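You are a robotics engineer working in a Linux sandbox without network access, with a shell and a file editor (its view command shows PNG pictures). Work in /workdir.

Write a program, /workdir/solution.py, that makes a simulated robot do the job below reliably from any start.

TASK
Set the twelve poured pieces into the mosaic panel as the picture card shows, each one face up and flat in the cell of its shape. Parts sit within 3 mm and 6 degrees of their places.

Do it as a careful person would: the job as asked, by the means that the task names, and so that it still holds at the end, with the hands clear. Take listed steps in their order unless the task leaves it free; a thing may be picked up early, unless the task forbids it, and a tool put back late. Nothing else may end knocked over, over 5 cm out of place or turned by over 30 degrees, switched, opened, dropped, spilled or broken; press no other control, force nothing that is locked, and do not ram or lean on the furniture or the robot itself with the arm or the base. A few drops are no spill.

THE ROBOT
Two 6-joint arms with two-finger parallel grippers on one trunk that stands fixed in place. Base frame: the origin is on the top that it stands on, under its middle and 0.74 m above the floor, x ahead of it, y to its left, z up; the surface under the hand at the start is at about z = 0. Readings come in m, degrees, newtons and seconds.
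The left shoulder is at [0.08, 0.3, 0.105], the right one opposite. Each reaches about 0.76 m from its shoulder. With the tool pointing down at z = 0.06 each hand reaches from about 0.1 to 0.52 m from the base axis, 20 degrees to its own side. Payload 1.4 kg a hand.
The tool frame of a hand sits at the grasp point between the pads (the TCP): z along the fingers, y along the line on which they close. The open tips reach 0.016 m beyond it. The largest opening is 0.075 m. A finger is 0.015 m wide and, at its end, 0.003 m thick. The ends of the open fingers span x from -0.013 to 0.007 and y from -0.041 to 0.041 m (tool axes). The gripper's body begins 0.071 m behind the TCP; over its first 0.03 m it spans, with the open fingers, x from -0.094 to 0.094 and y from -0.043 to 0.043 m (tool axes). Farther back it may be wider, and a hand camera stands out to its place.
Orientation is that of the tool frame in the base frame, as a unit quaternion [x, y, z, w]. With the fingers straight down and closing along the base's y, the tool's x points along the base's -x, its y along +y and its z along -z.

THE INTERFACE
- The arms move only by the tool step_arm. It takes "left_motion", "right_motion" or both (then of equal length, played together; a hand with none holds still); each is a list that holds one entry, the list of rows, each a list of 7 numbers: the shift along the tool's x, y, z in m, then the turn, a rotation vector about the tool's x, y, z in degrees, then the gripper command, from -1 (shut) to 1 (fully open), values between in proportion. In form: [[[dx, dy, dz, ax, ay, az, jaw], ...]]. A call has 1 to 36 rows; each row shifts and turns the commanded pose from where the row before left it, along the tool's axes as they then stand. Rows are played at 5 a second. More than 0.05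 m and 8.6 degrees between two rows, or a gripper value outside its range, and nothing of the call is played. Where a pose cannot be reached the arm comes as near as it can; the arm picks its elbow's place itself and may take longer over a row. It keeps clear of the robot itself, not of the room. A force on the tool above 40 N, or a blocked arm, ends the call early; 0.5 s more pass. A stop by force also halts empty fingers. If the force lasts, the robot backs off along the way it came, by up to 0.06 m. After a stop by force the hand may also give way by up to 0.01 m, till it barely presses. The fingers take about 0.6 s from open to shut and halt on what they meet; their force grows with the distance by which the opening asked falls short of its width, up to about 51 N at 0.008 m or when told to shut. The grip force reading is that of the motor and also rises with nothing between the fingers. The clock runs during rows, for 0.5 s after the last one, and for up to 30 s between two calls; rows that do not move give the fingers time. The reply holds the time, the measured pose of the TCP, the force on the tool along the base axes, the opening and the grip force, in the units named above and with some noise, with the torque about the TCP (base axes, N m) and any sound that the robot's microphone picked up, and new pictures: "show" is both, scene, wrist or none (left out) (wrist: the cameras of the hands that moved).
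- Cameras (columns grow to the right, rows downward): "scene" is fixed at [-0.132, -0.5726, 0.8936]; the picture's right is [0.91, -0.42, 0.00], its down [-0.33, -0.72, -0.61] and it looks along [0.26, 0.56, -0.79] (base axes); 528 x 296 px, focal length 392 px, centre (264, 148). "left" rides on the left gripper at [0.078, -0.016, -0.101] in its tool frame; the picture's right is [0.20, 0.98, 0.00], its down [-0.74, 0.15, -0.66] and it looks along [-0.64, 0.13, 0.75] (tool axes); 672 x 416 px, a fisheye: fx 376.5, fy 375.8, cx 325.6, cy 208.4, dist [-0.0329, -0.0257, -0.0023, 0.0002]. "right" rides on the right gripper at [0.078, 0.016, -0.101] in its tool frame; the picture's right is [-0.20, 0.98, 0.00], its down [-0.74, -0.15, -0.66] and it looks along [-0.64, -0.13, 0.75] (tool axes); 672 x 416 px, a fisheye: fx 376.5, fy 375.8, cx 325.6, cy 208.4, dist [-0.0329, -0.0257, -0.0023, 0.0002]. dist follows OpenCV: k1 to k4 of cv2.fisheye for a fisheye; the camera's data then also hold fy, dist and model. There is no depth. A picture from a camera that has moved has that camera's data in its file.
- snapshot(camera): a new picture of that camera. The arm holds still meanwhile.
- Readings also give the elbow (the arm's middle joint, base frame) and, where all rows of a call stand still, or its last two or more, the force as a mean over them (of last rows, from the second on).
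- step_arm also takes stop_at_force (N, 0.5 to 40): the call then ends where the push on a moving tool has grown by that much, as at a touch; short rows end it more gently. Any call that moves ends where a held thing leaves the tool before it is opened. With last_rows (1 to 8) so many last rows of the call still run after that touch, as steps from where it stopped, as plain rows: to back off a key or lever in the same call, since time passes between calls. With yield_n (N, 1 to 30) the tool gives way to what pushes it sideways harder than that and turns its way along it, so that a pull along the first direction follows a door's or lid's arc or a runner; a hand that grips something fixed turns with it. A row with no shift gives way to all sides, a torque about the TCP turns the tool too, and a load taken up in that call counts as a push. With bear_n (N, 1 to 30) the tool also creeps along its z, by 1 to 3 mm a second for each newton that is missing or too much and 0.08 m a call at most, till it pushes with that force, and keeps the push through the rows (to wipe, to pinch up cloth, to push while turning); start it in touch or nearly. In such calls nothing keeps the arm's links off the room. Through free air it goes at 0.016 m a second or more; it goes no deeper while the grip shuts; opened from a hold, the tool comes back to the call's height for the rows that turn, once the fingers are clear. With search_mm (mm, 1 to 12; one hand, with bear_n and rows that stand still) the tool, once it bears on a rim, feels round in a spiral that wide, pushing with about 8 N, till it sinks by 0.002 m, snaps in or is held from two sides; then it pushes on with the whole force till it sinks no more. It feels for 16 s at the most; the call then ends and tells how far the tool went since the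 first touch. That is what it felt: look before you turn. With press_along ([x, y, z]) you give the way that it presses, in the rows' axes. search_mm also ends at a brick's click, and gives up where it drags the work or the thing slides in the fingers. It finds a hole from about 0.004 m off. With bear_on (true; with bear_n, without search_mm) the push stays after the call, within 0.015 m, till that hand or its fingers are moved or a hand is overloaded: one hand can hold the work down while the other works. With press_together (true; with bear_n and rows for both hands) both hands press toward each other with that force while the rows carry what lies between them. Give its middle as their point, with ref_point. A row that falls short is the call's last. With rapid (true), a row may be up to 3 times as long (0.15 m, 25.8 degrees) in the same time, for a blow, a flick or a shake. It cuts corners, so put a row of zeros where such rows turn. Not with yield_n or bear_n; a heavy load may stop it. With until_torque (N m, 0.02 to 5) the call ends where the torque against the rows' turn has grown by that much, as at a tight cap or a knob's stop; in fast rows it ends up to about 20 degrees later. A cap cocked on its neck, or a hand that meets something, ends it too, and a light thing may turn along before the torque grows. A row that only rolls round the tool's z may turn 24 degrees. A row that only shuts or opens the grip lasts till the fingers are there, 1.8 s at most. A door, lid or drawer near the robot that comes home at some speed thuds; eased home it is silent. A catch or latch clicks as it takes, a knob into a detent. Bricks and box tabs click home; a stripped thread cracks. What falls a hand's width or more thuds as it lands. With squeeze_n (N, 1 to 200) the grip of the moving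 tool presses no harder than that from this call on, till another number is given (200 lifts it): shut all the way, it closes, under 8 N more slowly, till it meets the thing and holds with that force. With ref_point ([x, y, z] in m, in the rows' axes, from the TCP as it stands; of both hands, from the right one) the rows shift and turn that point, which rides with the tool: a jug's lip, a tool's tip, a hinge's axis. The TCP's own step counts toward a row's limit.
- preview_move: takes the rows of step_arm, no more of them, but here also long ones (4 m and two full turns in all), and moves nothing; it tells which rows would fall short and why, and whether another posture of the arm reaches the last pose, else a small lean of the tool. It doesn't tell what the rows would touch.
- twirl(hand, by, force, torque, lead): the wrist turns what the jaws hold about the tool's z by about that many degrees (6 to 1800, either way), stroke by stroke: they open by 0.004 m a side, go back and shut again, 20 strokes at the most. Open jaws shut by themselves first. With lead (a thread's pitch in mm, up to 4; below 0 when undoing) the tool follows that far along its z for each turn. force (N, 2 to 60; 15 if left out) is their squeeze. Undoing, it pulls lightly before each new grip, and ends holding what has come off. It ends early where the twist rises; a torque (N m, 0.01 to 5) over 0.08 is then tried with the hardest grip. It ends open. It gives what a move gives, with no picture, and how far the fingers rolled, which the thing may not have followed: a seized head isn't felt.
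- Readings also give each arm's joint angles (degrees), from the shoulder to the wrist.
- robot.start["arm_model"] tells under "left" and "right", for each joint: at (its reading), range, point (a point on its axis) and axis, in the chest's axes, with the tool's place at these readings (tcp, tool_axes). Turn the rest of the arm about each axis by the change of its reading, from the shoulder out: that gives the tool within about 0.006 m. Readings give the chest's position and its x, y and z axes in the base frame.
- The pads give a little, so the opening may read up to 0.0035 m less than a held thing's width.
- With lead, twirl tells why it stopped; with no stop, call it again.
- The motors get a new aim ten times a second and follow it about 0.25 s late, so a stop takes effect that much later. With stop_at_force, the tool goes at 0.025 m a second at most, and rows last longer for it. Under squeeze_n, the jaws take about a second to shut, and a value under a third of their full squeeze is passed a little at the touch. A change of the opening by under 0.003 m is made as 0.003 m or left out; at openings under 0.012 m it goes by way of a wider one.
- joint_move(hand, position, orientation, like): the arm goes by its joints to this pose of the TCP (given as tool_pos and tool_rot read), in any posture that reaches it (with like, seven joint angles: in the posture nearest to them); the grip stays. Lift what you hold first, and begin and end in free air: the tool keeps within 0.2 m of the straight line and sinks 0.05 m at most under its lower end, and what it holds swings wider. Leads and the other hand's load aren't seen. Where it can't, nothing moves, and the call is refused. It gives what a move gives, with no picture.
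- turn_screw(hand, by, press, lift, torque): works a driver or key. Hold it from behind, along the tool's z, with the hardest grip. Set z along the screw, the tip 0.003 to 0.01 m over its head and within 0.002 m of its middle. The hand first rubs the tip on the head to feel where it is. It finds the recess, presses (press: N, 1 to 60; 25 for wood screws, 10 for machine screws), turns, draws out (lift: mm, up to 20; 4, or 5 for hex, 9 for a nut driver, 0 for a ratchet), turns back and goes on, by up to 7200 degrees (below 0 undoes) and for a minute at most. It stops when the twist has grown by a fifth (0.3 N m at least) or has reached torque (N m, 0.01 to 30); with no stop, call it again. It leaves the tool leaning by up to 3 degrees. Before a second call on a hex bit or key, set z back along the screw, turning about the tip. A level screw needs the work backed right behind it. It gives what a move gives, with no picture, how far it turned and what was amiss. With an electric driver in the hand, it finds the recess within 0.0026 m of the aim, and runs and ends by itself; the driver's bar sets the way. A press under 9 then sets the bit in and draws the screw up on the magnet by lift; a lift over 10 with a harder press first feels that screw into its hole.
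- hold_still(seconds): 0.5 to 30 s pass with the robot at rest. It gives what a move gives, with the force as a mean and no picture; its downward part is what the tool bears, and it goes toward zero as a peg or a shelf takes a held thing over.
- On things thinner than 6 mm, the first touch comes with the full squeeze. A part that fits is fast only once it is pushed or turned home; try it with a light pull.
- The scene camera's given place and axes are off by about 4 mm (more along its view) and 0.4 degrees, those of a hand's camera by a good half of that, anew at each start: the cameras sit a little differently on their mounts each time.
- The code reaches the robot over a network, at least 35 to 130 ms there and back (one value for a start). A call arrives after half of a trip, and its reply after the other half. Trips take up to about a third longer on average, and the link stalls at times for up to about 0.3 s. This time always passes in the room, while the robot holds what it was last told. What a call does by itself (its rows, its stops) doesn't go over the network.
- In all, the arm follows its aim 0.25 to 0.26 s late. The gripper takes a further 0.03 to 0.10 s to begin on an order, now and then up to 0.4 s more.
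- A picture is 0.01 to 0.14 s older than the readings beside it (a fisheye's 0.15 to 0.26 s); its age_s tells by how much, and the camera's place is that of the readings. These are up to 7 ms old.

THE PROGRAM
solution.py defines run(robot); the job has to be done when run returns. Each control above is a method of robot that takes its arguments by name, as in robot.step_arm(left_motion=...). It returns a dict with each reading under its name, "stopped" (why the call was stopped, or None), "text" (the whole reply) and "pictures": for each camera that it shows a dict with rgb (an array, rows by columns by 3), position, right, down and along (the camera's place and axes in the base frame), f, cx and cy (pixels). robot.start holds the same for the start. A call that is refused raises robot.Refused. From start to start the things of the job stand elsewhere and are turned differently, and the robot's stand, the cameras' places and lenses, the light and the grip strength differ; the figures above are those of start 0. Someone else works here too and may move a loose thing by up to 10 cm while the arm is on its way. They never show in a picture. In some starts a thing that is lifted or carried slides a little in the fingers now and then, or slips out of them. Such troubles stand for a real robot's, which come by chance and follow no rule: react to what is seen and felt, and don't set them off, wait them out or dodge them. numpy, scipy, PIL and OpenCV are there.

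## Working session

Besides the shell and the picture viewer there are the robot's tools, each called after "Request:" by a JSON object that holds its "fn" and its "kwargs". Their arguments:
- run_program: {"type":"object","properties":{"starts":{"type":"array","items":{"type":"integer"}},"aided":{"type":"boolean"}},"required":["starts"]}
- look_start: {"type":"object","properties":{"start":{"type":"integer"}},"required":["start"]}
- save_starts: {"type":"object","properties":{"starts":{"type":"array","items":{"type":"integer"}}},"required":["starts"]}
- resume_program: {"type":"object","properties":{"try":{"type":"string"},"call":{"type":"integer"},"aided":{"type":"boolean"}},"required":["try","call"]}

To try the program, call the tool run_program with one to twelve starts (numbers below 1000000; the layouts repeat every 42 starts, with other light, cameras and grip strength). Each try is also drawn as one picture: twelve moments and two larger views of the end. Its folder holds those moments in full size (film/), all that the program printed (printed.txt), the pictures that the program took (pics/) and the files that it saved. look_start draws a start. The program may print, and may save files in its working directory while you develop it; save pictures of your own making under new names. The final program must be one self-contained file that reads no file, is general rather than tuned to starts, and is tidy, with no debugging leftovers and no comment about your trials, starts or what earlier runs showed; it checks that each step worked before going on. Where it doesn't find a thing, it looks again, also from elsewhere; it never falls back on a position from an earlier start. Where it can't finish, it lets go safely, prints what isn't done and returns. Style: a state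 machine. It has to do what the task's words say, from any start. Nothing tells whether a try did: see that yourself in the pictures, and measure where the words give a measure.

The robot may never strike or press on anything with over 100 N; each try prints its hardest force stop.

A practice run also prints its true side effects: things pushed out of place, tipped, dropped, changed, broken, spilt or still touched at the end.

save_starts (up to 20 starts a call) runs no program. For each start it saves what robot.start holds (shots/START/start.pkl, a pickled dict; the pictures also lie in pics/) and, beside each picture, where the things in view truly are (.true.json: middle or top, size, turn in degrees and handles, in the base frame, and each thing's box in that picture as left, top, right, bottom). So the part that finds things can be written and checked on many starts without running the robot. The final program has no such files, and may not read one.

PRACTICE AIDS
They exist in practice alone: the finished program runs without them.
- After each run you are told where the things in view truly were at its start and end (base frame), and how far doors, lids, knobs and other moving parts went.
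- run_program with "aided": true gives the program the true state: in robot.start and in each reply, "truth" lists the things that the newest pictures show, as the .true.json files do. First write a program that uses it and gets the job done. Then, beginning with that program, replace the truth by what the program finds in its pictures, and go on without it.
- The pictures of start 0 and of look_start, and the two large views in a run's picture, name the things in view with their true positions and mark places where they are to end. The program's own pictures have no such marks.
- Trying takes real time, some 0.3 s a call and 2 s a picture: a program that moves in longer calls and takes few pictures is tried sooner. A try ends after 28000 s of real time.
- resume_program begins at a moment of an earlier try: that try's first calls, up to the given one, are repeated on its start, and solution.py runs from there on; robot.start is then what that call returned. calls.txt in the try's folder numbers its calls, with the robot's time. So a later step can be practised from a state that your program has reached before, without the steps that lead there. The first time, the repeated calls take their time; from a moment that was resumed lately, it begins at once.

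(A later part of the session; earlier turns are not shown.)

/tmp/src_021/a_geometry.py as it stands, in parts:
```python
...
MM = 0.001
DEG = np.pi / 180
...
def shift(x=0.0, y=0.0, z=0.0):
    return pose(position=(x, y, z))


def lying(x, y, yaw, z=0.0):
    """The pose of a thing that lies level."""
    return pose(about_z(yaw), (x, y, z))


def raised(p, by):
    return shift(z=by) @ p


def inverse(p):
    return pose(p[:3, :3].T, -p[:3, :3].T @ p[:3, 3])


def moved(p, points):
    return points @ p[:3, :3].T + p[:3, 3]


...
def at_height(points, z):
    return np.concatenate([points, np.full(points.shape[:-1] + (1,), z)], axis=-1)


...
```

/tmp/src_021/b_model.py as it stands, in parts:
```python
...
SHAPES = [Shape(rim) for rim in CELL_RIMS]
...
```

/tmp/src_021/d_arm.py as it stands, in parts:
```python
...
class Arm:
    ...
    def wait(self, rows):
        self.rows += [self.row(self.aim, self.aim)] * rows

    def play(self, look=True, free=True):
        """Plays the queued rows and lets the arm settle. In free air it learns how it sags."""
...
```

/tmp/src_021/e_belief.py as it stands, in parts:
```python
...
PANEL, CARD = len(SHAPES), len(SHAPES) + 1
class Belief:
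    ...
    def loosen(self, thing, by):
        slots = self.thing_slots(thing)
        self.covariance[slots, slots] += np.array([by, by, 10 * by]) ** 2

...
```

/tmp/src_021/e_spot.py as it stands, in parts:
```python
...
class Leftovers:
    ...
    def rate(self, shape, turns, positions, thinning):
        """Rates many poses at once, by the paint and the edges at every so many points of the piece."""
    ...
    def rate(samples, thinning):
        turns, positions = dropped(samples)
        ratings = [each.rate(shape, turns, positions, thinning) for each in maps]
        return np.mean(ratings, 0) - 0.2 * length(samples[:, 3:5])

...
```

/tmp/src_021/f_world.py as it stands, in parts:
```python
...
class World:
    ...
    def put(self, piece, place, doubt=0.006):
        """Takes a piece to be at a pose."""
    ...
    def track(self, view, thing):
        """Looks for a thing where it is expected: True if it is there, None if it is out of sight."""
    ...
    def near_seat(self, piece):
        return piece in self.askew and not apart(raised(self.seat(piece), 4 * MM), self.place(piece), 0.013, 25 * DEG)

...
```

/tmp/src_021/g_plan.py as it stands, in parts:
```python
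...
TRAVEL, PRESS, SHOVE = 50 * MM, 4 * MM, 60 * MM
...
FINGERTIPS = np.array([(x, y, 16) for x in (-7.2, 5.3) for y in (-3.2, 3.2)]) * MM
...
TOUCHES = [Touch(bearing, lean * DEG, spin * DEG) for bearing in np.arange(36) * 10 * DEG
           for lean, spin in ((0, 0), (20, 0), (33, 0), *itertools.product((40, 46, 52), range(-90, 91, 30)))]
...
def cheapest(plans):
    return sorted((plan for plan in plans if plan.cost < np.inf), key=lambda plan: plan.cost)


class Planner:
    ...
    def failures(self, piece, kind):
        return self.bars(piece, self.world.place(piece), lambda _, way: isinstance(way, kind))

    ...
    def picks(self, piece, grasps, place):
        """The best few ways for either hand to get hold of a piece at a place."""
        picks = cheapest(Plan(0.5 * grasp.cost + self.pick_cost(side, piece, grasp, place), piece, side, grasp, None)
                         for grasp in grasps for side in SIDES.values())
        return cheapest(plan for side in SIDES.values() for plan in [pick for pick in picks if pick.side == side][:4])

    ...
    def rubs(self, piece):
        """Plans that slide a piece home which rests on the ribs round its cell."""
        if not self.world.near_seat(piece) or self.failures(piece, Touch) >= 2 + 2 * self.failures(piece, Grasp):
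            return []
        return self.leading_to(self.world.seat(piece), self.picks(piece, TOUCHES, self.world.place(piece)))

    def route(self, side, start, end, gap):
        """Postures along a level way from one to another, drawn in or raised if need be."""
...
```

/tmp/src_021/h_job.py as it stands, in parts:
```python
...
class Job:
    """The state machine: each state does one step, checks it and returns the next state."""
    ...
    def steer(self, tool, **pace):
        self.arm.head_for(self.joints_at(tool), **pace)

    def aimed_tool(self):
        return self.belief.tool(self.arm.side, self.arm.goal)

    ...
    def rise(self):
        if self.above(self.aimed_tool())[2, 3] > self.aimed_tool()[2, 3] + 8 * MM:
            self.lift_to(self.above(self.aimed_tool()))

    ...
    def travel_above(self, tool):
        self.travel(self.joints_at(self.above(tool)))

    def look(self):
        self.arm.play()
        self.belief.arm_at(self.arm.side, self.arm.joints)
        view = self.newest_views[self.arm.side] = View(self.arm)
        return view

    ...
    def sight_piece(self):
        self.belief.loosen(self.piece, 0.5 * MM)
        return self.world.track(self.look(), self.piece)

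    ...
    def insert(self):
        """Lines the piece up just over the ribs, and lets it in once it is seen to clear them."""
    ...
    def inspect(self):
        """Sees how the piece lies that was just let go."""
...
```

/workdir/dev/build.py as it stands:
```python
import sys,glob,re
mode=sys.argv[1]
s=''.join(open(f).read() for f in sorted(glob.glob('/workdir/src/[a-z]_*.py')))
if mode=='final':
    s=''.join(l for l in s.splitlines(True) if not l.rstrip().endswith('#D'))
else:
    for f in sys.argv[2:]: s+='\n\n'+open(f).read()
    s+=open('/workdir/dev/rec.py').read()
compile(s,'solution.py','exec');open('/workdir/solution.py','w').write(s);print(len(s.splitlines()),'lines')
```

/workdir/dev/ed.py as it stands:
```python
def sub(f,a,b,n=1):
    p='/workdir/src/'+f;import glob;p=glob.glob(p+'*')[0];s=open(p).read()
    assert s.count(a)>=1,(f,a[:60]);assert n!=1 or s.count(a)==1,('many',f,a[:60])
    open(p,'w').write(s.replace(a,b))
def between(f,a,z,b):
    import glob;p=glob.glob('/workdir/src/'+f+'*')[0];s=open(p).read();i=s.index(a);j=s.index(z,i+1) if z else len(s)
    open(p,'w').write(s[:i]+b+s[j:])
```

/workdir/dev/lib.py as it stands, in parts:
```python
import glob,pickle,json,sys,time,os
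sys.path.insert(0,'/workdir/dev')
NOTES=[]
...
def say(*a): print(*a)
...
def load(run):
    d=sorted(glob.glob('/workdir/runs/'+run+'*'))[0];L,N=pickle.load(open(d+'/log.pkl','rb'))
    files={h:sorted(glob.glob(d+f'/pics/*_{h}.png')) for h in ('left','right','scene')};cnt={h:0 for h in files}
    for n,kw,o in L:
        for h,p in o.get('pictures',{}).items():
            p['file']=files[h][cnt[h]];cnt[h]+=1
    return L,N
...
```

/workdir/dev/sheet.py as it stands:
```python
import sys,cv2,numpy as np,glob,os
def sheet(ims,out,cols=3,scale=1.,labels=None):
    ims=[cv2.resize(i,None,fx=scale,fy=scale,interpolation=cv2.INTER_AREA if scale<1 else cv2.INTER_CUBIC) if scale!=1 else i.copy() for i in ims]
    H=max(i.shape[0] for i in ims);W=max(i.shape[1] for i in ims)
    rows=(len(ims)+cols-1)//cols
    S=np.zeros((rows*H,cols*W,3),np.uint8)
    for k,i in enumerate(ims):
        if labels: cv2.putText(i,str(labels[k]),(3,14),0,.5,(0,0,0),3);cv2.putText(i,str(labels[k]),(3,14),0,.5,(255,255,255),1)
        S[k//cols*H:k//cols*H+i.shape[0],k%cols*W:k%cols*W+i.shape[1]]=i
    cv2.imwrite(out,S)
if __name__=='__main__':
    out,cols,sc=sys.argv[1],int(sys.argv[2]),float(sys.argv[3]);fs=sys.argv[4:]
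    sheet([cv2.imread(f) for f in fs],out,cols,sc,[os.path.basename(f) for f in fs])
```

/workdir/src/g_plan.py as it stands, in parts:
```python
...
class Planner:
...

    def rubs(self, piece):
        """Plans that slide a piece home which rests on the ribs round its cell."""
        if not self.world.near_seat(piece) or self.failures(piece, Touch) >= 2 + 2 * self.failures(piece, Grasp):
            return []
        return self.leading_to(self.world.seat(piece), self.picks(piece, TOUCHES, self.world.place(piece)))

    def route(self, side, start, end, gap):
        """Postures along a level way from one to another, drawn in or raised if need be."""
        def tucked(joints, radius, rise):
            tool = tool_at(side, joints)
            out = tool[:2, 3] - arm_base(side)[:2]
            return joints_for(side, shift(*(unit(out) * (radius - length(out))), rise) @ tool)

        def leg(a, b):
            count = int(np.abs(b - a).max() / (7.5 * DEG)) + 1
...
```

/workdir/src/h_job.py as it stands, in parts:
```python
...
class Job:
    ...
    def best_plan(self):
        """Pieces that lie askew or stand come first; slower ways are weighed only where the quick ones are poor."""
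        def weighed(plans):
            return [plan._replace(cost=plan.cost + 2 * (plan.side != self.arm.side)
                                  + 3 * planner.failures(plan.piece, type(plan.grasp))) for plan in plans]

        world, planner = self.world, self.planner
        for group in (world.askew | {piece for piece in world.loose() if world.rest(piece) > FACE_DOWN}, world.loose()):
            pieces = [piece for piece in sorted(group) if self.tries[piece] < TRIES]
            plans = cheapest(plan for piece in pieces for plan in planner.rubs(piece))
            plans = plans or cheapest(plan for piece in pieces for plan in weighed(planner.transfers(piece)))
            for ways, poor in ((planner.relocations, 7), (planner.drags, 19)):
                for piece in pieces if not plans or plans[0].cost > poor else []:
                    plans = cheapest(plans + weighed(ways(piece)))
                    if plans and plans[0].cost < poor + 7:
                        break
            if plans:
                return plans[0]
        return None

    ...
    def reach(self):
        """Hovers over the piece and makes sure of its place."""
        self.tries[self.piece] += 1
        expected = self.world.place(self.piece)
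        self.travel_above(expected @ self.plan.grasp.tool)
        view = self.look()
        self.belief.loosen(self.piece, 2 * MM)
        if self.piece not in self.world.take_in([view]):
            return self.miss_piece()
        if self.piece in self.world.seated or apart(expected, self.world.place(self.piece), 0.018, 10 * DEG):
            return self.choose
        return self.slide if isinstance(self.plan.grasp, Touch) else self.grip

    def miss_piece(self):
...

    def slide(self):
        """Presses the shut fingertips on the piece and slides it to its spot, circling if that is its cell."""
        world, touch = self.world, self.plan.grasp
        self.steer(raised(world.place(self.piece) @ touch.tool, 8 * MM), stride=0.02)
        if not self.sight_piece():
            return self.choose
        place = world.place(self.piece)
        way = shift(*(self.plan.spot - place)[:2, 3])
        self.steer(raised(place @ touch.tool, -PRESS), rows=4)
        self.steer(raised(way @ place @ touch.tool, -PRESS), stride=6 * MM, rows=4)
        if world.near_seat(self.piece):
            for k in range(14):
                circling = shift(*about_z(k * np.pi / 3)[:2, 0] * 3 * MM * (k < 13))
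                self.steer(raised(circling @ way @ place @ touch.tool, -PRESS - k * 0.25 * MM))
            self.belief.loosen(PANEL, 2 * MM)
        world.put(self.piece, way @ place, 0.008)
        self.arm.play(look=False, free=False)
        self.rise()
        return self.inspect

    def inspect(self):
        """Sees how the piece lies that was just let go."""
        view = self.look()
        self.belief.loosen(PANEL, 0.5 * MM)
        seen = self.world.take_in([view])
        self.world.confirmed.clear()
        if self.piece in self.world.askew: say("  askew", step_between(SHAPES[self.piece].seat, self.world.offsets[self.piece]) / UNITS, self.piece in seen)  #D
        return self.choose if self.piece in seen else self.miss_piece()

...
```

```bash
cd /workdir; cat > /tmp/ed1.py <<'EOF'
import sys; sys.path.insert(0, "/workdir/dev")
from ed import *
between("g_", "    def rubs(self, piece):", "    def route(", '''    def stroke(self, piece, touch):
        """The tool's first and last pose for pushing a piece off a rib, the tips just over its neighbours."""
        outline, seat = SHAPES[piece].outline, self.world.seat(piece)
        corners = moved(inverse(seat) @ self.world.place(piece), at_height(outline.corners, 0))
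        ends = np.stack([corners, np.roll(corners, -1, axis=0)], 1)
        beyond = (ends[..., :2] * outline.normals[:, None]).sum(2) - outline.offsets[:, None]
        caught = (beyond + 0.4 * ends[..., 2]).clip(0) + MM
        side = np.argmax(caught.max(1) + 0.3 * caught.min(1))
        out, tips = outline.normals[side], moved(touch.tool, FINGERTIPS)[:, :2]
        point = np.average([outline.corners[side], outline.ends[side]], 0, caught[side]) - tips.mean(0)
        return [seat @ shift(*(point + out * (np.ptp(tips @ out) / 2 + by)), 1.5 * MM) @ touch.tool
                for by in (beyond[side].max() + 9 * MM, -3 * MM)]

    def nudges(self, piece):
        """Plans that push a piece home which has caught on the ribs round its cell."""
        if not self.world.near_seat(piece) or self.failures(piece, Touch) >= 3 + 2 * self.failures(piece, Grasp):
            return []
        return cheapest(pick._replace(cost=pick.cost + self.rate(pick.side, self.stroke(piece, pick.grasp)[0], 0))
                        for pick in self.picks(piece, TOUCHES, self.world.place(piece)))

''')
sub("h_", "planner.rubs(piece)", "planner.nudges(piece)")
sub("h_", """        return self.slide if isinstance(self.plan.grasp, Touch) else self.grip
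""", """        if isinstance(self.plan.grasp, Grasp):
            return self.grip
        return self.nudge if self.plan.spot is None else self.slide
""")
between("h_", "    def slide(self):", "    def inspect(", '''    def nudge(self):
        """Pushes the piece off the rib on which it has caught, with the shut fingertips."""
        world, touch = self.world, self.plan.grasp
        for height in (10 * MM, 0):
            self.steer(raised(self.planner.stroke(self.piece, touch)[0], height), stride=0.02, rows=2)
            self.belief.loosen(PANEL, 0.3 * MM)
            if not world.track(self.look(), PANEL):
                return self.choose
        first, last = self.planner.stroke(self.piece, touch)
        for tool in (first, last, last, first):
            self.steer(tool, stride=4 * MM, rows=2)
        self.arm.play(look=False, free=False)
        self.belief.loosen(PANEL, 2 * MM)
        self.travel_above(world.seat(self.piece) @ touch.tool)
        return self.inspect

    def slide(self):
        """Presses the shut fingertips on the piece and slides it to its spot."""
        world, touch = self.world, self.plan.grasp
        self.steer(raised(world.place(self.piece) @ touch.tool, 8 * MM), stride=0.02)
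        if not self.sight_piece():
            return self.choose
        place = world.place(self.piece)
        way = shift(*(self.plan.spot - place)[:2, 3])
        self.steer(raised(place @ touch.tool, -PRESS), rows=4)
        self.steer(raised(way @ place @ touch.tool, -PRESS), stride=6 * MM, rows=4)
        world.put(self.piece, way @ place, 0.008)
        self.arm.play(look=False, free=False)
        self.rise()
        return self.inspect

''')
EOF
python /tmp/ed1.py
cat > dev/e9.py <<'EOF'
# practice experiment: let some pieces go off their cells
SPOILT = set()
plain_let_go = Job.let_go
DICE = []


def let_go(self, gap):
    if not DICE: DICE.append(np.random.default_rng(int(self.robot.start["left_tool_pos"][2] * 1e4)))
    rng = DICE[0]
    if self.plan.spot is None and self.piece not in SPOILT and __import__("sys")._getframe(1).f_code.co_name == "insert" and (self.piece == 8 or rng.random() < 0.6):
        mode = rng.integers(3)
        size = rng.uniform(2.5, 5.5) if mode < 2 else rng.uniform(0, 2)
        yaw = rng.normal(0, 1.5) if mode == 0 else rng.normal(0, 4) if mode == 1 else rng.choice([-1, 1]) * rng.uniform(5, 9)
        a = rng.uniform(0, 2 * np.pi)
        place = self.aimed_tool() @ self.world.load.in_hand
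        say("  spoil", self.piece, "%.1f mm %.1f deg" % (size, yaw))
        self.steer(place @ lying(size * MM * np.cos(a), size * MM * np.sin(a), yaw * DEG, MM) @ inverse(self.world.load.in_hand), rows=3)
        self.arm.wait(2)
    SPOILT.add(self.piece)
    plain_let_go(self, gap)


Job.let_go = let_go
EOF
python dev/lint.py; python dev/build.py dev dev/e9.py; cat dev/rec.py; sed -n 40,80p dev/lib.py
```

```text
undefined set()
2230 lines
2363 lines


# ---------------------------------------------------------------- dev harness
import pickle, time, traceback
NOTES = []
REC = []


def note(kind, *a):
    if kind == "fit":
        view, thing, fit = a
        uv = view.pixels(moved(fit.pose, fit.points)).astype(np.float16) if fit.count >= 12 else None
        a = (view.call, view.arm.hand, thing, fit.pose, fit.support, fit.count, uv, fit.agrees if uv is not None else None)
    if kind == "world":
        w = a[0]; a = (w.belief.mean.copy(), w.belief.covariance.astype(np.float32), dict(w.belief.last), set(w.belief.known), set(w.seated), set(w.askew), dict(w.offsets))
    NOTES.append((len(REC[0].log) - 1 if REC else 0, kind, *a))


UNITS = np.array([MM] * 3 + [DEG] * 3)
plain_view = View.__init__


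def view_init(s, arm):
    plain_view(s, arm); s.call = len(REC[0].log) - 1 if REC else 0


View.__init__ = view_init
SAID = []


def say(*a):
    line = '%d ' % (len(REC[0].log) - 1) + ' '.join(str(x) for x in a)
    SAID.append(line)


class Rec:
    def __init__(s, robot):
        s.r = robot; s.start = robot.start; s.Refused = robot.Refused; s.log = [('start', {}, s.slim(robot.start))]; s.last = robot.start

    def slim(s, o):
        o = dict(o); o['pictures'] = {h: {k: v for k, v in p.items() if k != 'rgb'} for h, p in o.get('pictures', {}).items()}
        return o

    def __getattr__(s, name):
        f = getattr(s.r, name)

        def g(**kw):
            if len(s.log) > 480: raise RuntimeError('call cap')
            o = f(**kw); s.log.append((name, kw, s.slim(o))); s.last = o; return o
        return g


SZ = [(46, 48), (56, 56), (60, 40), (53, 56), (51, 58), (52, 55), (59, 52), (49, 56), (38, 45), (54, 48), (57, 55), (57, 41)]


def truth_poses(tr):
    out = {}
    for t in tr:
        if 'piece' in t['name']:
            k = int(np.argmin(np.abs(np.array(SZ) - 1000 * np.array(t['size'][:2])).sum(1))); c = SHAPES[k].outline.corners
            out[k] = lying(*t['centre'][:2], t['yaw'] * DEG, t['foot_top_z'][0]) @ shift(*-(c.min(0) + c.max(0)) / 2)
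        elif 'panel' in t['name']: out[12] = lying(*t['centre'][:2], t['yaw'] * DEG)
        elif 'card' in t['name']: out['card'] = lying(*t['centre'][:2], t['yaw'] * DEG)
    return out


plain_run = run


def run(robot):
    np.set_printoptions(precision=2, suppress=True, linewidth=150)
    r = Rec(robot); REC.append(r)
    try:
        plain_run(r)
    except Exception:
        print(traceback.format_exc()[-900:]); SAID.append(traceback.format_exc())
    finally:
        open('said.txt', 'w').write('\n'.join(SAID) + '\n')
        import collections, resource
        print(dict(collections.Counter(l.split()[1] for l in SAID if l.split(' ')[1].isalpha())), 'cpu %.0f' % time.process_time(), 'MB', resource.getrusage(resource.RUSAGE_SELF).ru_maxrss // 1024)
        print([l[:70] for l in SAID if 'interrupted' in l][:4])
        pickle.dump((r.log, NOTES), open('log.pkl', 'wb'))
            p['file']=files[h][cnt[h]];cnt[h]+=1
    return L,N
def full(o):
    o=dict(o);o['pictures']={h:dict(p,rgb=cv2.imread(p['file'])[...,::-1]) for h,p in o.get('pictures',{}).items()};return o
def alltruth(L):
    out={}
    for n,kw,o in L[::-1]: out.update(truth_poses(o.get('truth',[])))
    return out
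def rig(run):
    L,N=load(run);arms={h:Arm(Stub(full(L[0][2])),h) for h in SIDES}
    for n in N:
        if n[1]=='camera': arms[n[2]].camera=n[3]
    def view(c):
        o=full(L[c][2]);h=[h for h in o['pictures'] if h!='scene'][0];arms[h].read(o);v=View(arms[h]);v.picture=arms[h].picture;return v
    return L,N,view
def crop(im,uv,s,r=90):
    c=(uv*s).astype(int);r=int(r*s);im=np.pad(im,((r,r),(r,r),(0,0)));return im[c[1]:c[1]+2*r,c[0]:c[0]+2*r].copy()
def said(run): return [l for l in open(sorted(glob.glob('/workdir/runs/'+run+'*'))[0]+'/said.txt').read().split('\n') if l and l[0].isdigit()]
def carries(run,N):
    """[(piece,[(call,pose)...])]"""
    S=said(run);starts=[(int(l.split()[0]),int(l.split()[2])) for l in S if l.split()[1]=='grip'];out={}
    for n in N:
        if n[1]=='fit' and n[4]=='held': out.setdefault(max(s for s in starts if s[0]<n[0]),[]).append((n[2],n[5]))
    return [(k[1],v) for k,v in out.items()]
def survey_views(run):
    L,N,view=rig(run);end=[n[0] for n in N if n[1]=='obstacles'][0]
    return L,N,[view(c) for c in range(3,end+1) if L[c][2].get('pictures') and min(L[c][2][h+'_opening'] for h in L[c][2]['pictures'])<0.01]
def world_from(N,c):
    n=[n for n in N if n[1]=='world' and n[0]<=c][-1];w=World();b=w.belief
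    b.mean,b.covariance,b.last,b.known,w.seated=n[2].copy(),n[3].astype(float),dict(n[4]),set(n[5]),set(n[6])
    for k in w.seated: w.offsets[k]=SHAPES[k].seat
    if len(n)>8: w.askew=set(n[7]);w.offsets.update(n[8])
    o=[n for n in N if n[1]=='obstacles'][0];w.bottles=o[3];w.free_room=cv2.distanceTransform(1-o[4],cv2.DIST_L2,3)*np.float32(GRID);return w
def true_of(L,c,k):
    for i in sorted(range(len(L)),key=lambda i:abs(i-c-.1)):
        for t in L[i][2].get('truth',[]):
            if 'piece' in t['name'] and list(truth_poses([t]))[0]==k: return i,t['centre'],t['yaw'],t['tilt']
def drawsolid(im,v,k,fr,s,col=(0,255,0)):
    e=SHAPES[k].solid.edges;ok=((v.eye(fr)-e[:,0])*e[:,2]).sum(1)>0;dots(im,v.pixels(moved(fr,e[ok,0])),col,s,1)
```

Request:
{"fn": "run_program", "kwargs": {"starts": [0,5,11,17,26,33], "aided": true}}

```text
start 0: the program ran to its end; ended at 397 s after 154 calls; force stops 0; side effects: none; picture: runs/022_start0/film.png
truly, at the start (base frame, m): mosaic panel middle [0.289, 0.038, 0.011], turned -175.0 degrees; poured mosaic piece middle [0.081, -0.079, 0.008], turned 34.0 degrees; poured mosaic piece middle [0.161, 0.439, 0.008], turned 46.0 degrees; poured mosaic piece middle [0.25, -0.247, 0.008], turned -15.0 degrees; poured mosaic piece middle [0.32, 0.196, 0.008], turned 156.0 degrees; poured mosaic piece middle [0.301, -0.345, 0.008], turned 134.0 degrees; poured mosaic piece middle [0.056, 0.153, 0.008], turned 133.0 degrees; poured mosaic piece middle [0.393, 0.407, 0.008], turned -129.0 degrees; poured mosaic piece middle [0.195, 0.213, 0.008], turned 170.0 degrees; poured mosaic piece middle [0.423, -0.294, 0.008], turned 97.0 degrees; poured mosaic piece middle [0.131, -0.215, 0.008], turned -58.0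 degrees; poured mosaic piece middle [0.28, 0.306, 0.008], turned 102.0 degrees; poured mosaic piece middle [0.22, -0.16, 0.008], turned 10.0 degrees; paint bottle middle [0.54, 0.41, 0.093], turned -100.0 degrees; grooved mold wall middle [0.28, -0.42, 0.02], turned -180.0 degrees; grooved mold wall middle [0.28, -0.495, 0.02], turned -180.0 degrees
truly, at the end (base frame, m): mosaic panel middle [0.289, 0.038, 0.011], turned -175.0 degrees; poured mosaic piece middle [0.359, 0.092, 0.022], turned -175.0 degrees; poured mosaic piece middle [0.315, 0.084, 0.022], turned -176.0 degrees; poured mosaic piece middle [0.265, 0.09, 0.022], turned -175.0 degrees; poured mosaic piece middle [0.214, 0.076, 0.022], turned -175.0 degrees; poured mosaic piece middle [0.361, 0.04, 0.022], turned -175.0 degrees; poured mosaic piece middle [0.308, 0.033, 0.022], turned -176.0 degrees; poured mosaic piece middle [0.261, 0.044, 0.022], turned -176.0 degrees; poured mosaic piece middle [0.217, 0.022, 0.022], turned -176.0 degrees; poured mosaic piece middle [0.371, -0.006, 0.022], turned -175.0 degrees; poured mosaic piece middle [0.271, -0.009, 0.022], turned -176.0 degrees; poured mosaic piece middle [0.224, -0.02, 0.022], turned -176.0 degrees; grooved mold wall middle [0.28, -0.42, 0.02], turned -180.0 degrees; grooved mold wall middle [0.28, -0.495, 0.02], turned -180.0 degrees; paint bottle middle [0.54, 0.41, 0.093], turned -100.0 degrees; mold base plate middle [0.24, -0.72, 0.038], turned -90.0 degrees
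All twelve pieces are set.
{'begin': 1, 'survey': 1, 'choose': 15, 'reach': 14, 'grip': 13, 'carry': 12, 'insert': 12, 'inspect': 14, 'nudge': 1, 'check': 1, 'finish': 1} cpu 32 MB 239
[]

start 5: the program ran to its end; ended at 435 s after 175 calls; force stops 0; side effects: none; picture: runs/022_start5/film.png
truly, at the start (base frame, m): mosaic panel middle [0.332, 0.038, 0.011], turned 88.0 degrees; poured mosaic piece middle [0.477, -0.243, 0.008], turned -3.0 degrees; poured mosaic piece middle [0.483, 0.068, 0.008], turned -114.0 degrees; poured mosaic piece middle [0.342, -0.262, 0.008], turned 80.0 degrees; poured mosaic piece middle [0.172, 0.144, 0.008], turned 0.0 degrees; poured mosaic piece middle [0.166, -0.133, 0.008], turned 85.0 degrees; poured mosaic piece middle [0.316, 0.367, 0.008], turned 6.0 degrees; poured mosaic piece middle [0.406, 0.211, 0.008], turned -65.0 degrees; poured mosaic piece middle [0.588, 0.284, 0.008], turned -72.0 degrees; poured mosaic piece middle [0.491, -0.337, 0.008], turned 48.0 degrees; poured mosaic piece middle [0.364, -0.166, 0.008], turned -33.0 degrees; poured mosaic piece middle [0.496, 0.313, 0.008], turned 33.0 degrees; poured mosaic piece middle [0.169, 0.049, 0.008], turned 116.0 degrees; grooved mold wall middle [0.38, -0.42, 0.02], turned -180.0 degrees; grooved mold wall middle [0.38, -0.495, 0.02], turned -180.0 degrees; paint bottle middle [0.64, 0.41, 0.093], turned -100.0 degrees
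truly, at the end (base frame, m): mosaic panel middle [0.332, 0.038, 0.011], turned 88.0 degrees; poured mosaic piece middle [0.378, -0.038, 0.022], turned 88.0 degrees; poured mosaic piece middle [0.376, 0.006, 0.022], turned 89.0 degrees; poured mosaic piece middle [0.385, 0.056, 0.022], turned 88.0 degrees; poured mosaic piece middle [0.379, 0.107, 0.022], turned 88.0 degrees; poured mosaic piece middle [0.327, -0.035, 0.022], turned 88.0 degrees; poured mosaic piece middle [0.325, 0.02, 0.022], turned 88.0 degrees; poured mosaic piece middle [0.342, 0.065, 0.022], turned 88.0 degrees; poured mosaic piece middle [0.325, 0.112, 0.022], turned 88.0 degrees; poured mosaic piece middle [0.279, -0.039, 0.022], turned 88.0 degrees; poured mosaic piece middle [0.283, 0.007, 0.022], turned 88.0 degrees; poured mosaic piece middle [0.288, 0.061, 0.022], turned 87.0 degrees; poured mosaic piece middle [0.282, 0.109, 0.022], turned 88.0 degrees; grooved mold wall middle [0.38, -0.42, 0.02], turned -180.0 degrees; grooved mold wall middle [0.38, -0.495, 0.02], turned -180.0 degrees; mold base plate middle [0.34, -0.72, 0.038], turned -90.0 degrees
All twelve pieces are set.
{'begin': 1, 'survey': 1, 'choose': 18, 'reach': 17, 'grip': 14, 'carry': 12, 'insert': 12, 'inspect': 17, 'nudge': 3, 'check': 1, 'finish': 1} cpu 40 MB 240
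[]

start 11: the program ran to its end; ended at 443 s after 175 calls; force stops 0; side effects: none; picture: runs/022_start11/film.png
truly, at the start (base frame, m): mosaic panel middle [0.35, 0.14, 0.011], turned -90.0 degrees; poured mosaic piece middle [0.284, -0.224, 0.008], turned 143.0 degrees; poured mosaic piece middle [0.522, 0.4, 0.008], turned -117.0 degrees; poured mosaic piece middle [0.428, -0.235, 0.008], turned -170.0 degrees; poured mosaic piece middle [0.327, 0.421, 0.008], turned -149.0 degrees; poured mosaic piece middle [0.36, -0.059, 0.008], turned -94.0 degrees; poured mosaic piece middle [0.162, 0.172, 0.008], turned -153.0 degrees; poured mosaic piece middle [0.28, 0.33, 0.008], turned 21.0 degrees; poured mosaic piece middle [0.486, 0.181, 0.008], turned 159.0 degrees; poured mosaic piece middle [0.29, -0.133, 0.008], turned 74.0 degrees; poured mosaic piece middle [0.476, -0.1, 0.008], turned -32.0 degrees; poured mosaic piece middle [0.172, 0.039, 0.008], turned 2.0 degrees; grooved mold wall middle [0.38, -0.32, 0.02], turned -180.0 degrees; grooved mold wall middle [0.38, -0.395, 0.02], turned -180.0 degrees; round mold core middle [0.47, -0.54, 0.009], turned -90.0 degrees; picture card middle [0.639, 0.128, 0.133], turned -89.0 degrees
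truly, at the end (base frame, m): mosaic panel middle [0.35, 0.14, 0.011], turned -90.0 degrees; poured mosaic piece middle [0.301, 0.215, 0.022], turned -90.0 degrees; poured mosaic piece middle [0.305, 0.171, 0.022], turned -90.0 degrees; poured mosaic piece middle [0.297, 0.119, 0.022], turned -90.0 degrees; poured mosaic piece middle [0.306, 0.069, 0.022], turned -89.0 degrees; poured mosaic piece middle [0.352, 0.213, 0.022], turned -90.0 degrees; poured mosaic piece middle [0.356, 0.157, 0.022], turned -90.0 degrees; poured mosaic piece middle [0.341, 0.111, 0.022], turned -90.0 degrees; poured mosaic piece middle [0.362, 0.066, 0.022], turned -90.0 degrees; poured mosaic piece middle [0.401, 0.219, 0.022], turned -90.0 degrees; poured mosaic piece middle [0.398, 0.172, 0.022], turned -89.0 degrees; poured mosaic piece middle [0.396, 0.118, 0.022], turned -90.0 degrees; poured mosaic piece middle [0.403, 0.07, 0.022], turned -90.0 degrees; grooved mold wall middle [0.38, -0.395, 0.02], turned -180.0 degrees; grooved mold wall middle [0.38, -0.32, 0.02], turned -180.0 degrees; mold base plate middle [0.34, -0.62, 0.038], turned -90.0 degrees
All twelve pieces are set.
{'begin': 1, 'survey': 1, 'choose': 17, 'reach': 14, 'grip': 14, 'carry': 12, 'insert': 12, 'inspect': 14, 'check': 2, 'search': 1, 'finish': 1} cpu 37 MB 240
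[]

start 17: the program ran to its end; ended at 476 s after 183 calls; force stops 0; side effects: none; picture: runs/022_start17/film.png
truly, at the start (base frame, m): mosaic panel middle [0.398, 0.13, 0.011], turned 172.0 degrees; poured mosaic piece middle [0.373, -0.03, 0.008], turned 177.0 degrees; poured mosaic piece middle [0.454, 0.465, 0.008], turned -8.0 degrees; poured mosaic piece middle [0.505, -0.169, 0.008], turned 77.0 degrees; poured mosaic piece middle [0.405, 0.319, 0.008], turned -50.0 degrees; poured mosaic piece middle [0.078, -0.086, 0.008], turned -99.0 degrees; poured mosaic piece middle [0.158, 0.117, 0.008], turned -78.0 degrees; poured mosaic piece middle [0.317, 0.285, 0.008], turned -1.0 degrees; poured mosaic piece middle [0.511, 0.363, 0.008], turned 167.0 degrees; poured mosaic piece middle [0.371, -0.289, 0.008], turned 153.0 degrees; poured mosaic piece middle [0.23, -0.1, 0.008], turned -25.0 degrees; poured mosaic piece middle [0.219, 0.336, 0.008], turned -164.0 degrees; poured mosaic piece middle [0.236, -0.224, 0.008], turned 3.0 degrees; grooved mold wall middle [0.38, -0.42, 0.02], turned -180.0 degrees; grooved mold wall middle [0.38, -0.495, 0.02], turned -180.0 degrees; paint bottle middle [0.64, 0.41, 0.093], turned -100.0 degrees
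truly, at the end (base frame, m): mosaic panel middle [0.398, 0.13, 0.011], turned 172.0 degrees; poured mosaic piece middle [0.479, 0.168, 0.022], turned 172.0 degrees; poured mosaic piece middle [0.435, 0.171, 0.022], turned 172.0 degrees; poured mosaic piece middle [0.386, 0.186, 0.022], turned 172.0 degrees; poured mosaic piece middle [0.334, 0.186, 0.022], turned 172.0 degrees; poured mosaic piece middle [0.47, 0.117, 0.022], turned 172.0 degrees; poured mosaic piece middle [0.415, 0.122, 0.022], turned 172.0 degrees; poured mosaic piece middle [0.372, 0.144, 0.022], turned 171.0 degrees; poured mosaic piece middle [0.323, 0.131, 0.022], turned 172.0 degrees; poured mosaic piece middle [0.468, 0.069, 0.022], turned 171.0 degrees; poured mosaic piece middle [0.423, 0.078, 0.022], turned 172.0 degrees; poured mosaic piece middle [0.369, 0.089, 0.022], turned 171.0 degrees; poured mosaic piece middle [0.321, 0.089, 0.022], turned 172.0 degrees; grooved mold wall middle [0.38, -0.42, 0.02], turned -180.0 degrees; grooved mold wall middle [0.38, -0.495, 0.02], turned -180.0 degrees; mold base plate middle [0.34, -0.72, 0.038], turned -90.0 degrees
All twelve pieces are set.
{'begin': 1, 'survey': 1, 'choose': 19, 'reach': 18, 'grip': 14, 'carry': 12, 'insert': 12, 'inspect': 18, 'nudge': 4, 'check': 1, 'finish': 1} cpu 39 MB 240
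[]

start 26: the program ran to its end; ended at 513 s after 211 calls; force stops 0; side effects: none; picture: runs/022_start26/film.png
truly, at the start (base frame, m): mosaic panel middle [0.371, -0.047, 0.011], turned -84.0 degrees; poured mosaic piece middle [0.244, -0.234, 0.008], turned 86.0 degrees; poured mosaic piece middle [0.468, 0.249, 0.008], turned -5.0 degrees; poured mosaic piece middle [0.375, -0.391, 0.008], turned -133.0 degrees; poured mosaic piece middle [0.373, 0.288, 0.008], turned 150.0 degrees; poured mosaic piece middle [0.226, -0.446, 0.008], turned -106.0 degrees; poured mosaic piece middle [0.465, 0.135, 0.008], turned -5.0 degrees; poured mosaic piece middle [0.356, 0.179, 0.008], turned 35.0 degrees; poured mosaic piece middle [0.439, -0.282, 0.008], turned -127.0 degrees; poured mosaic piece middle [0.183, 0.042, 0.008], turned -1.0 degrees; poured mosaic piece middle [0.106, -0.03, 0.008], turned -99.0 degrees; poured mosaic piece middle [0.263, -0.365, 0.008], turned -89.0 degrees; grooved mold wall middle [0.38, -0.52, 0.02], turned -180.0 degrees; paint bottle middle [0.64, 0.31, 0.093], turned -100.0 degrees; paint bottle middle [0.67, 0.39, 0.093], turned -80.0 degrees; grooved mold wall middle [0.38, -0.595, 0.02], turned -180.0 degrees
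truly, at the end (base frame, m): mosaic panel middle [0.371, -0.047, 0.011], turned -84.0 degrees; poured mosaic piece middle [0.324, -0.022, 0.022], turned -84.0 degrees; poured mosaic piece middle [0.32, -0.072, 0.022], turned -85.0 degrees; poured mosaic piece middle [0.333, -0.124, 0.022], turned -84.0 degrees; poured mosaic piece middle [0.367, 0.025, 0.022], turned -84.0 degrees; poured mosaic piece middle [0.375, -0.029, 0.022], turned -84.0 degrees; poured mosaic piece middle [0.364, -0.076, 0.022], turned -85.0 degrees; poured mosaic piece middle [0.389, -0.12, 0.022], turned -84.0 degrees; poured mosaic piece middle [0.413, 0.037, 0.022], turned -84.0 degrees; poured mosaic piece middle [0.416, -0.009, 0.022], turned -85.0 degrees; poured mosaic piece middle [0.417, -0.065, 0.022], turned -84.0 degrees; poured mosaic piece middle [0.43, -0.11, 0.022], turned -85.0 degrees; grooved mold wall middle [0.38, -0.52, 0.02], turned -180.0 degrees; grooved mold wall middle [0.38, -0.595, 0.02], turned -180.0 degrees; paint bottle middle [0.64, 0.31, 0.093], turned -100.0 degrees; round mold core middle [0.47, -0.74, 0.009], turned -90.0 degrees
All twelve pieces are set.
{'begin': 1, 'survey': 1, 'choose': 22, 'reach': 21, 'grip': 16, 'carry': 13, 'insert': 13, 'inspect': 19, 'recover': 2, 'nudge': 5, 'check': 1, 'finish': 1} cpu 42 MB 239
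['31   interrupted: stopped in row 9 (right hand): the held thing left t', '157   interrupted: stopped in row 9 (right hand): the held thing left ']

start 33: the program ran to its end; ended at 474 s after 176 calls; force stops 0; side effects: none; picture: runs/022_start33/film.png
truly, at the start (base frame, m): mosaic panel middle [0.35, 0.14, 0.011], turned -90.0 degrees; poured mosaic piece middle [0.493, 0.21, 0.008], turned 166.0 degrees; poured mosaic piece middle [0.422, 0.323, 0.008], turned -117.0 degrees; poured mosaic piece middle [0.495, -0.198, 0.008], turned 165.0 degrees; poured mosaic piece middle [0.206, 0.221, 0.008], turned 121.0 degrees; poured mosaic piece middle [0.073, -0.141, 0.008], turned 4.0 degrees; poured mosaic piece middle [0.433, 0.462, 0.008], turned -160.0 degrees; poured mosaic piece middle [0.336, 0.348, 0.008], turned -4.0 degrees; poured mosaic piece middle [0.26, -0.229, 0.008], turned -89.0 degrees; poured mosaic piece middle [0.156, 0.028, 0.008], turned 151.0 degrees; poured mosaic piece middle [0.185, 0.445, 0.008], turned 61.0 degrees; poured mosaic piece middle [0.466, -0.013, 0.008], turned -164.0 degrees; grooved mold wall middle [0.38, -0.32, 0.02], turned -180.0 degrees; grooved mold wall middle [0.38, -0.395, 0.02], turned -180.0 degrees; round mold core middle [0.47, -0.54, 0.009], turned -90.0 degrees; picture card middle [0.644, 0.096, 0.133], turned -89.0 degrees
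truly, at the end (base frame, m): mosaic panel middle [0.35, 0.14, 0.011], turned -90.0 degrees; poured mosaic piece middle [0.3, 0.215, 0.022], turned -90.0 degrees; poured mosaic piece middle [0.305, 0.171, 0.022], turned -90.0 degrees; poured mosaic piece middle [0.296, 0.121, 0.022], turned -90.0 degrees; poured mosaic piece middle [0.305, 0.068, 0.022], turned -90.0 degrees; poured mosaic piece middle [0.352, 0.212, 0.022], turned -90.0 degrees; poured mosaic piece middle [0.355, 0.158, 0.022], turned -90.0 degrees; poured mosaic piece middle [0.34, 0.112, 0.022], turned -90.0 degrees; poured mosaic piece middle [0.361, 0.067, 0.022], turned -90.0 degrees; poured mosaic piece middle [0.401, 0.218, 0.022], turned -90.0 degrees; poured mosaic piece middle [0.399, 0.173, 0.022], turned -90.0 degrees; poured mosaic piece middle [0.395, 0.119, 0.022], turned -90.0 degrees; poured mosaic piece middle [0.402, 0.071, 0.022], turned -91.0 degrees; grooved mold wall middle [0.38, -0.395, 0.02], turned -180.0 degrees; grooved mold wall middle [0.38, -0.32, 0.02], turned -180.0 degrees; mold base plate middle [0.34, -0.62, 0.038], turned -90.0 degrees
All twelve pieces are set.
{'begin': 1, 'survey': 1, 'choose': 20, 'reach': 17, 'grip': 15, 'carry': 12, 'insert': 12, 'inspect': 16, 'nudge': 1, 'check': 2, 'search': 1, 'finish': 1} cpu 40 MB 240
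[]
```

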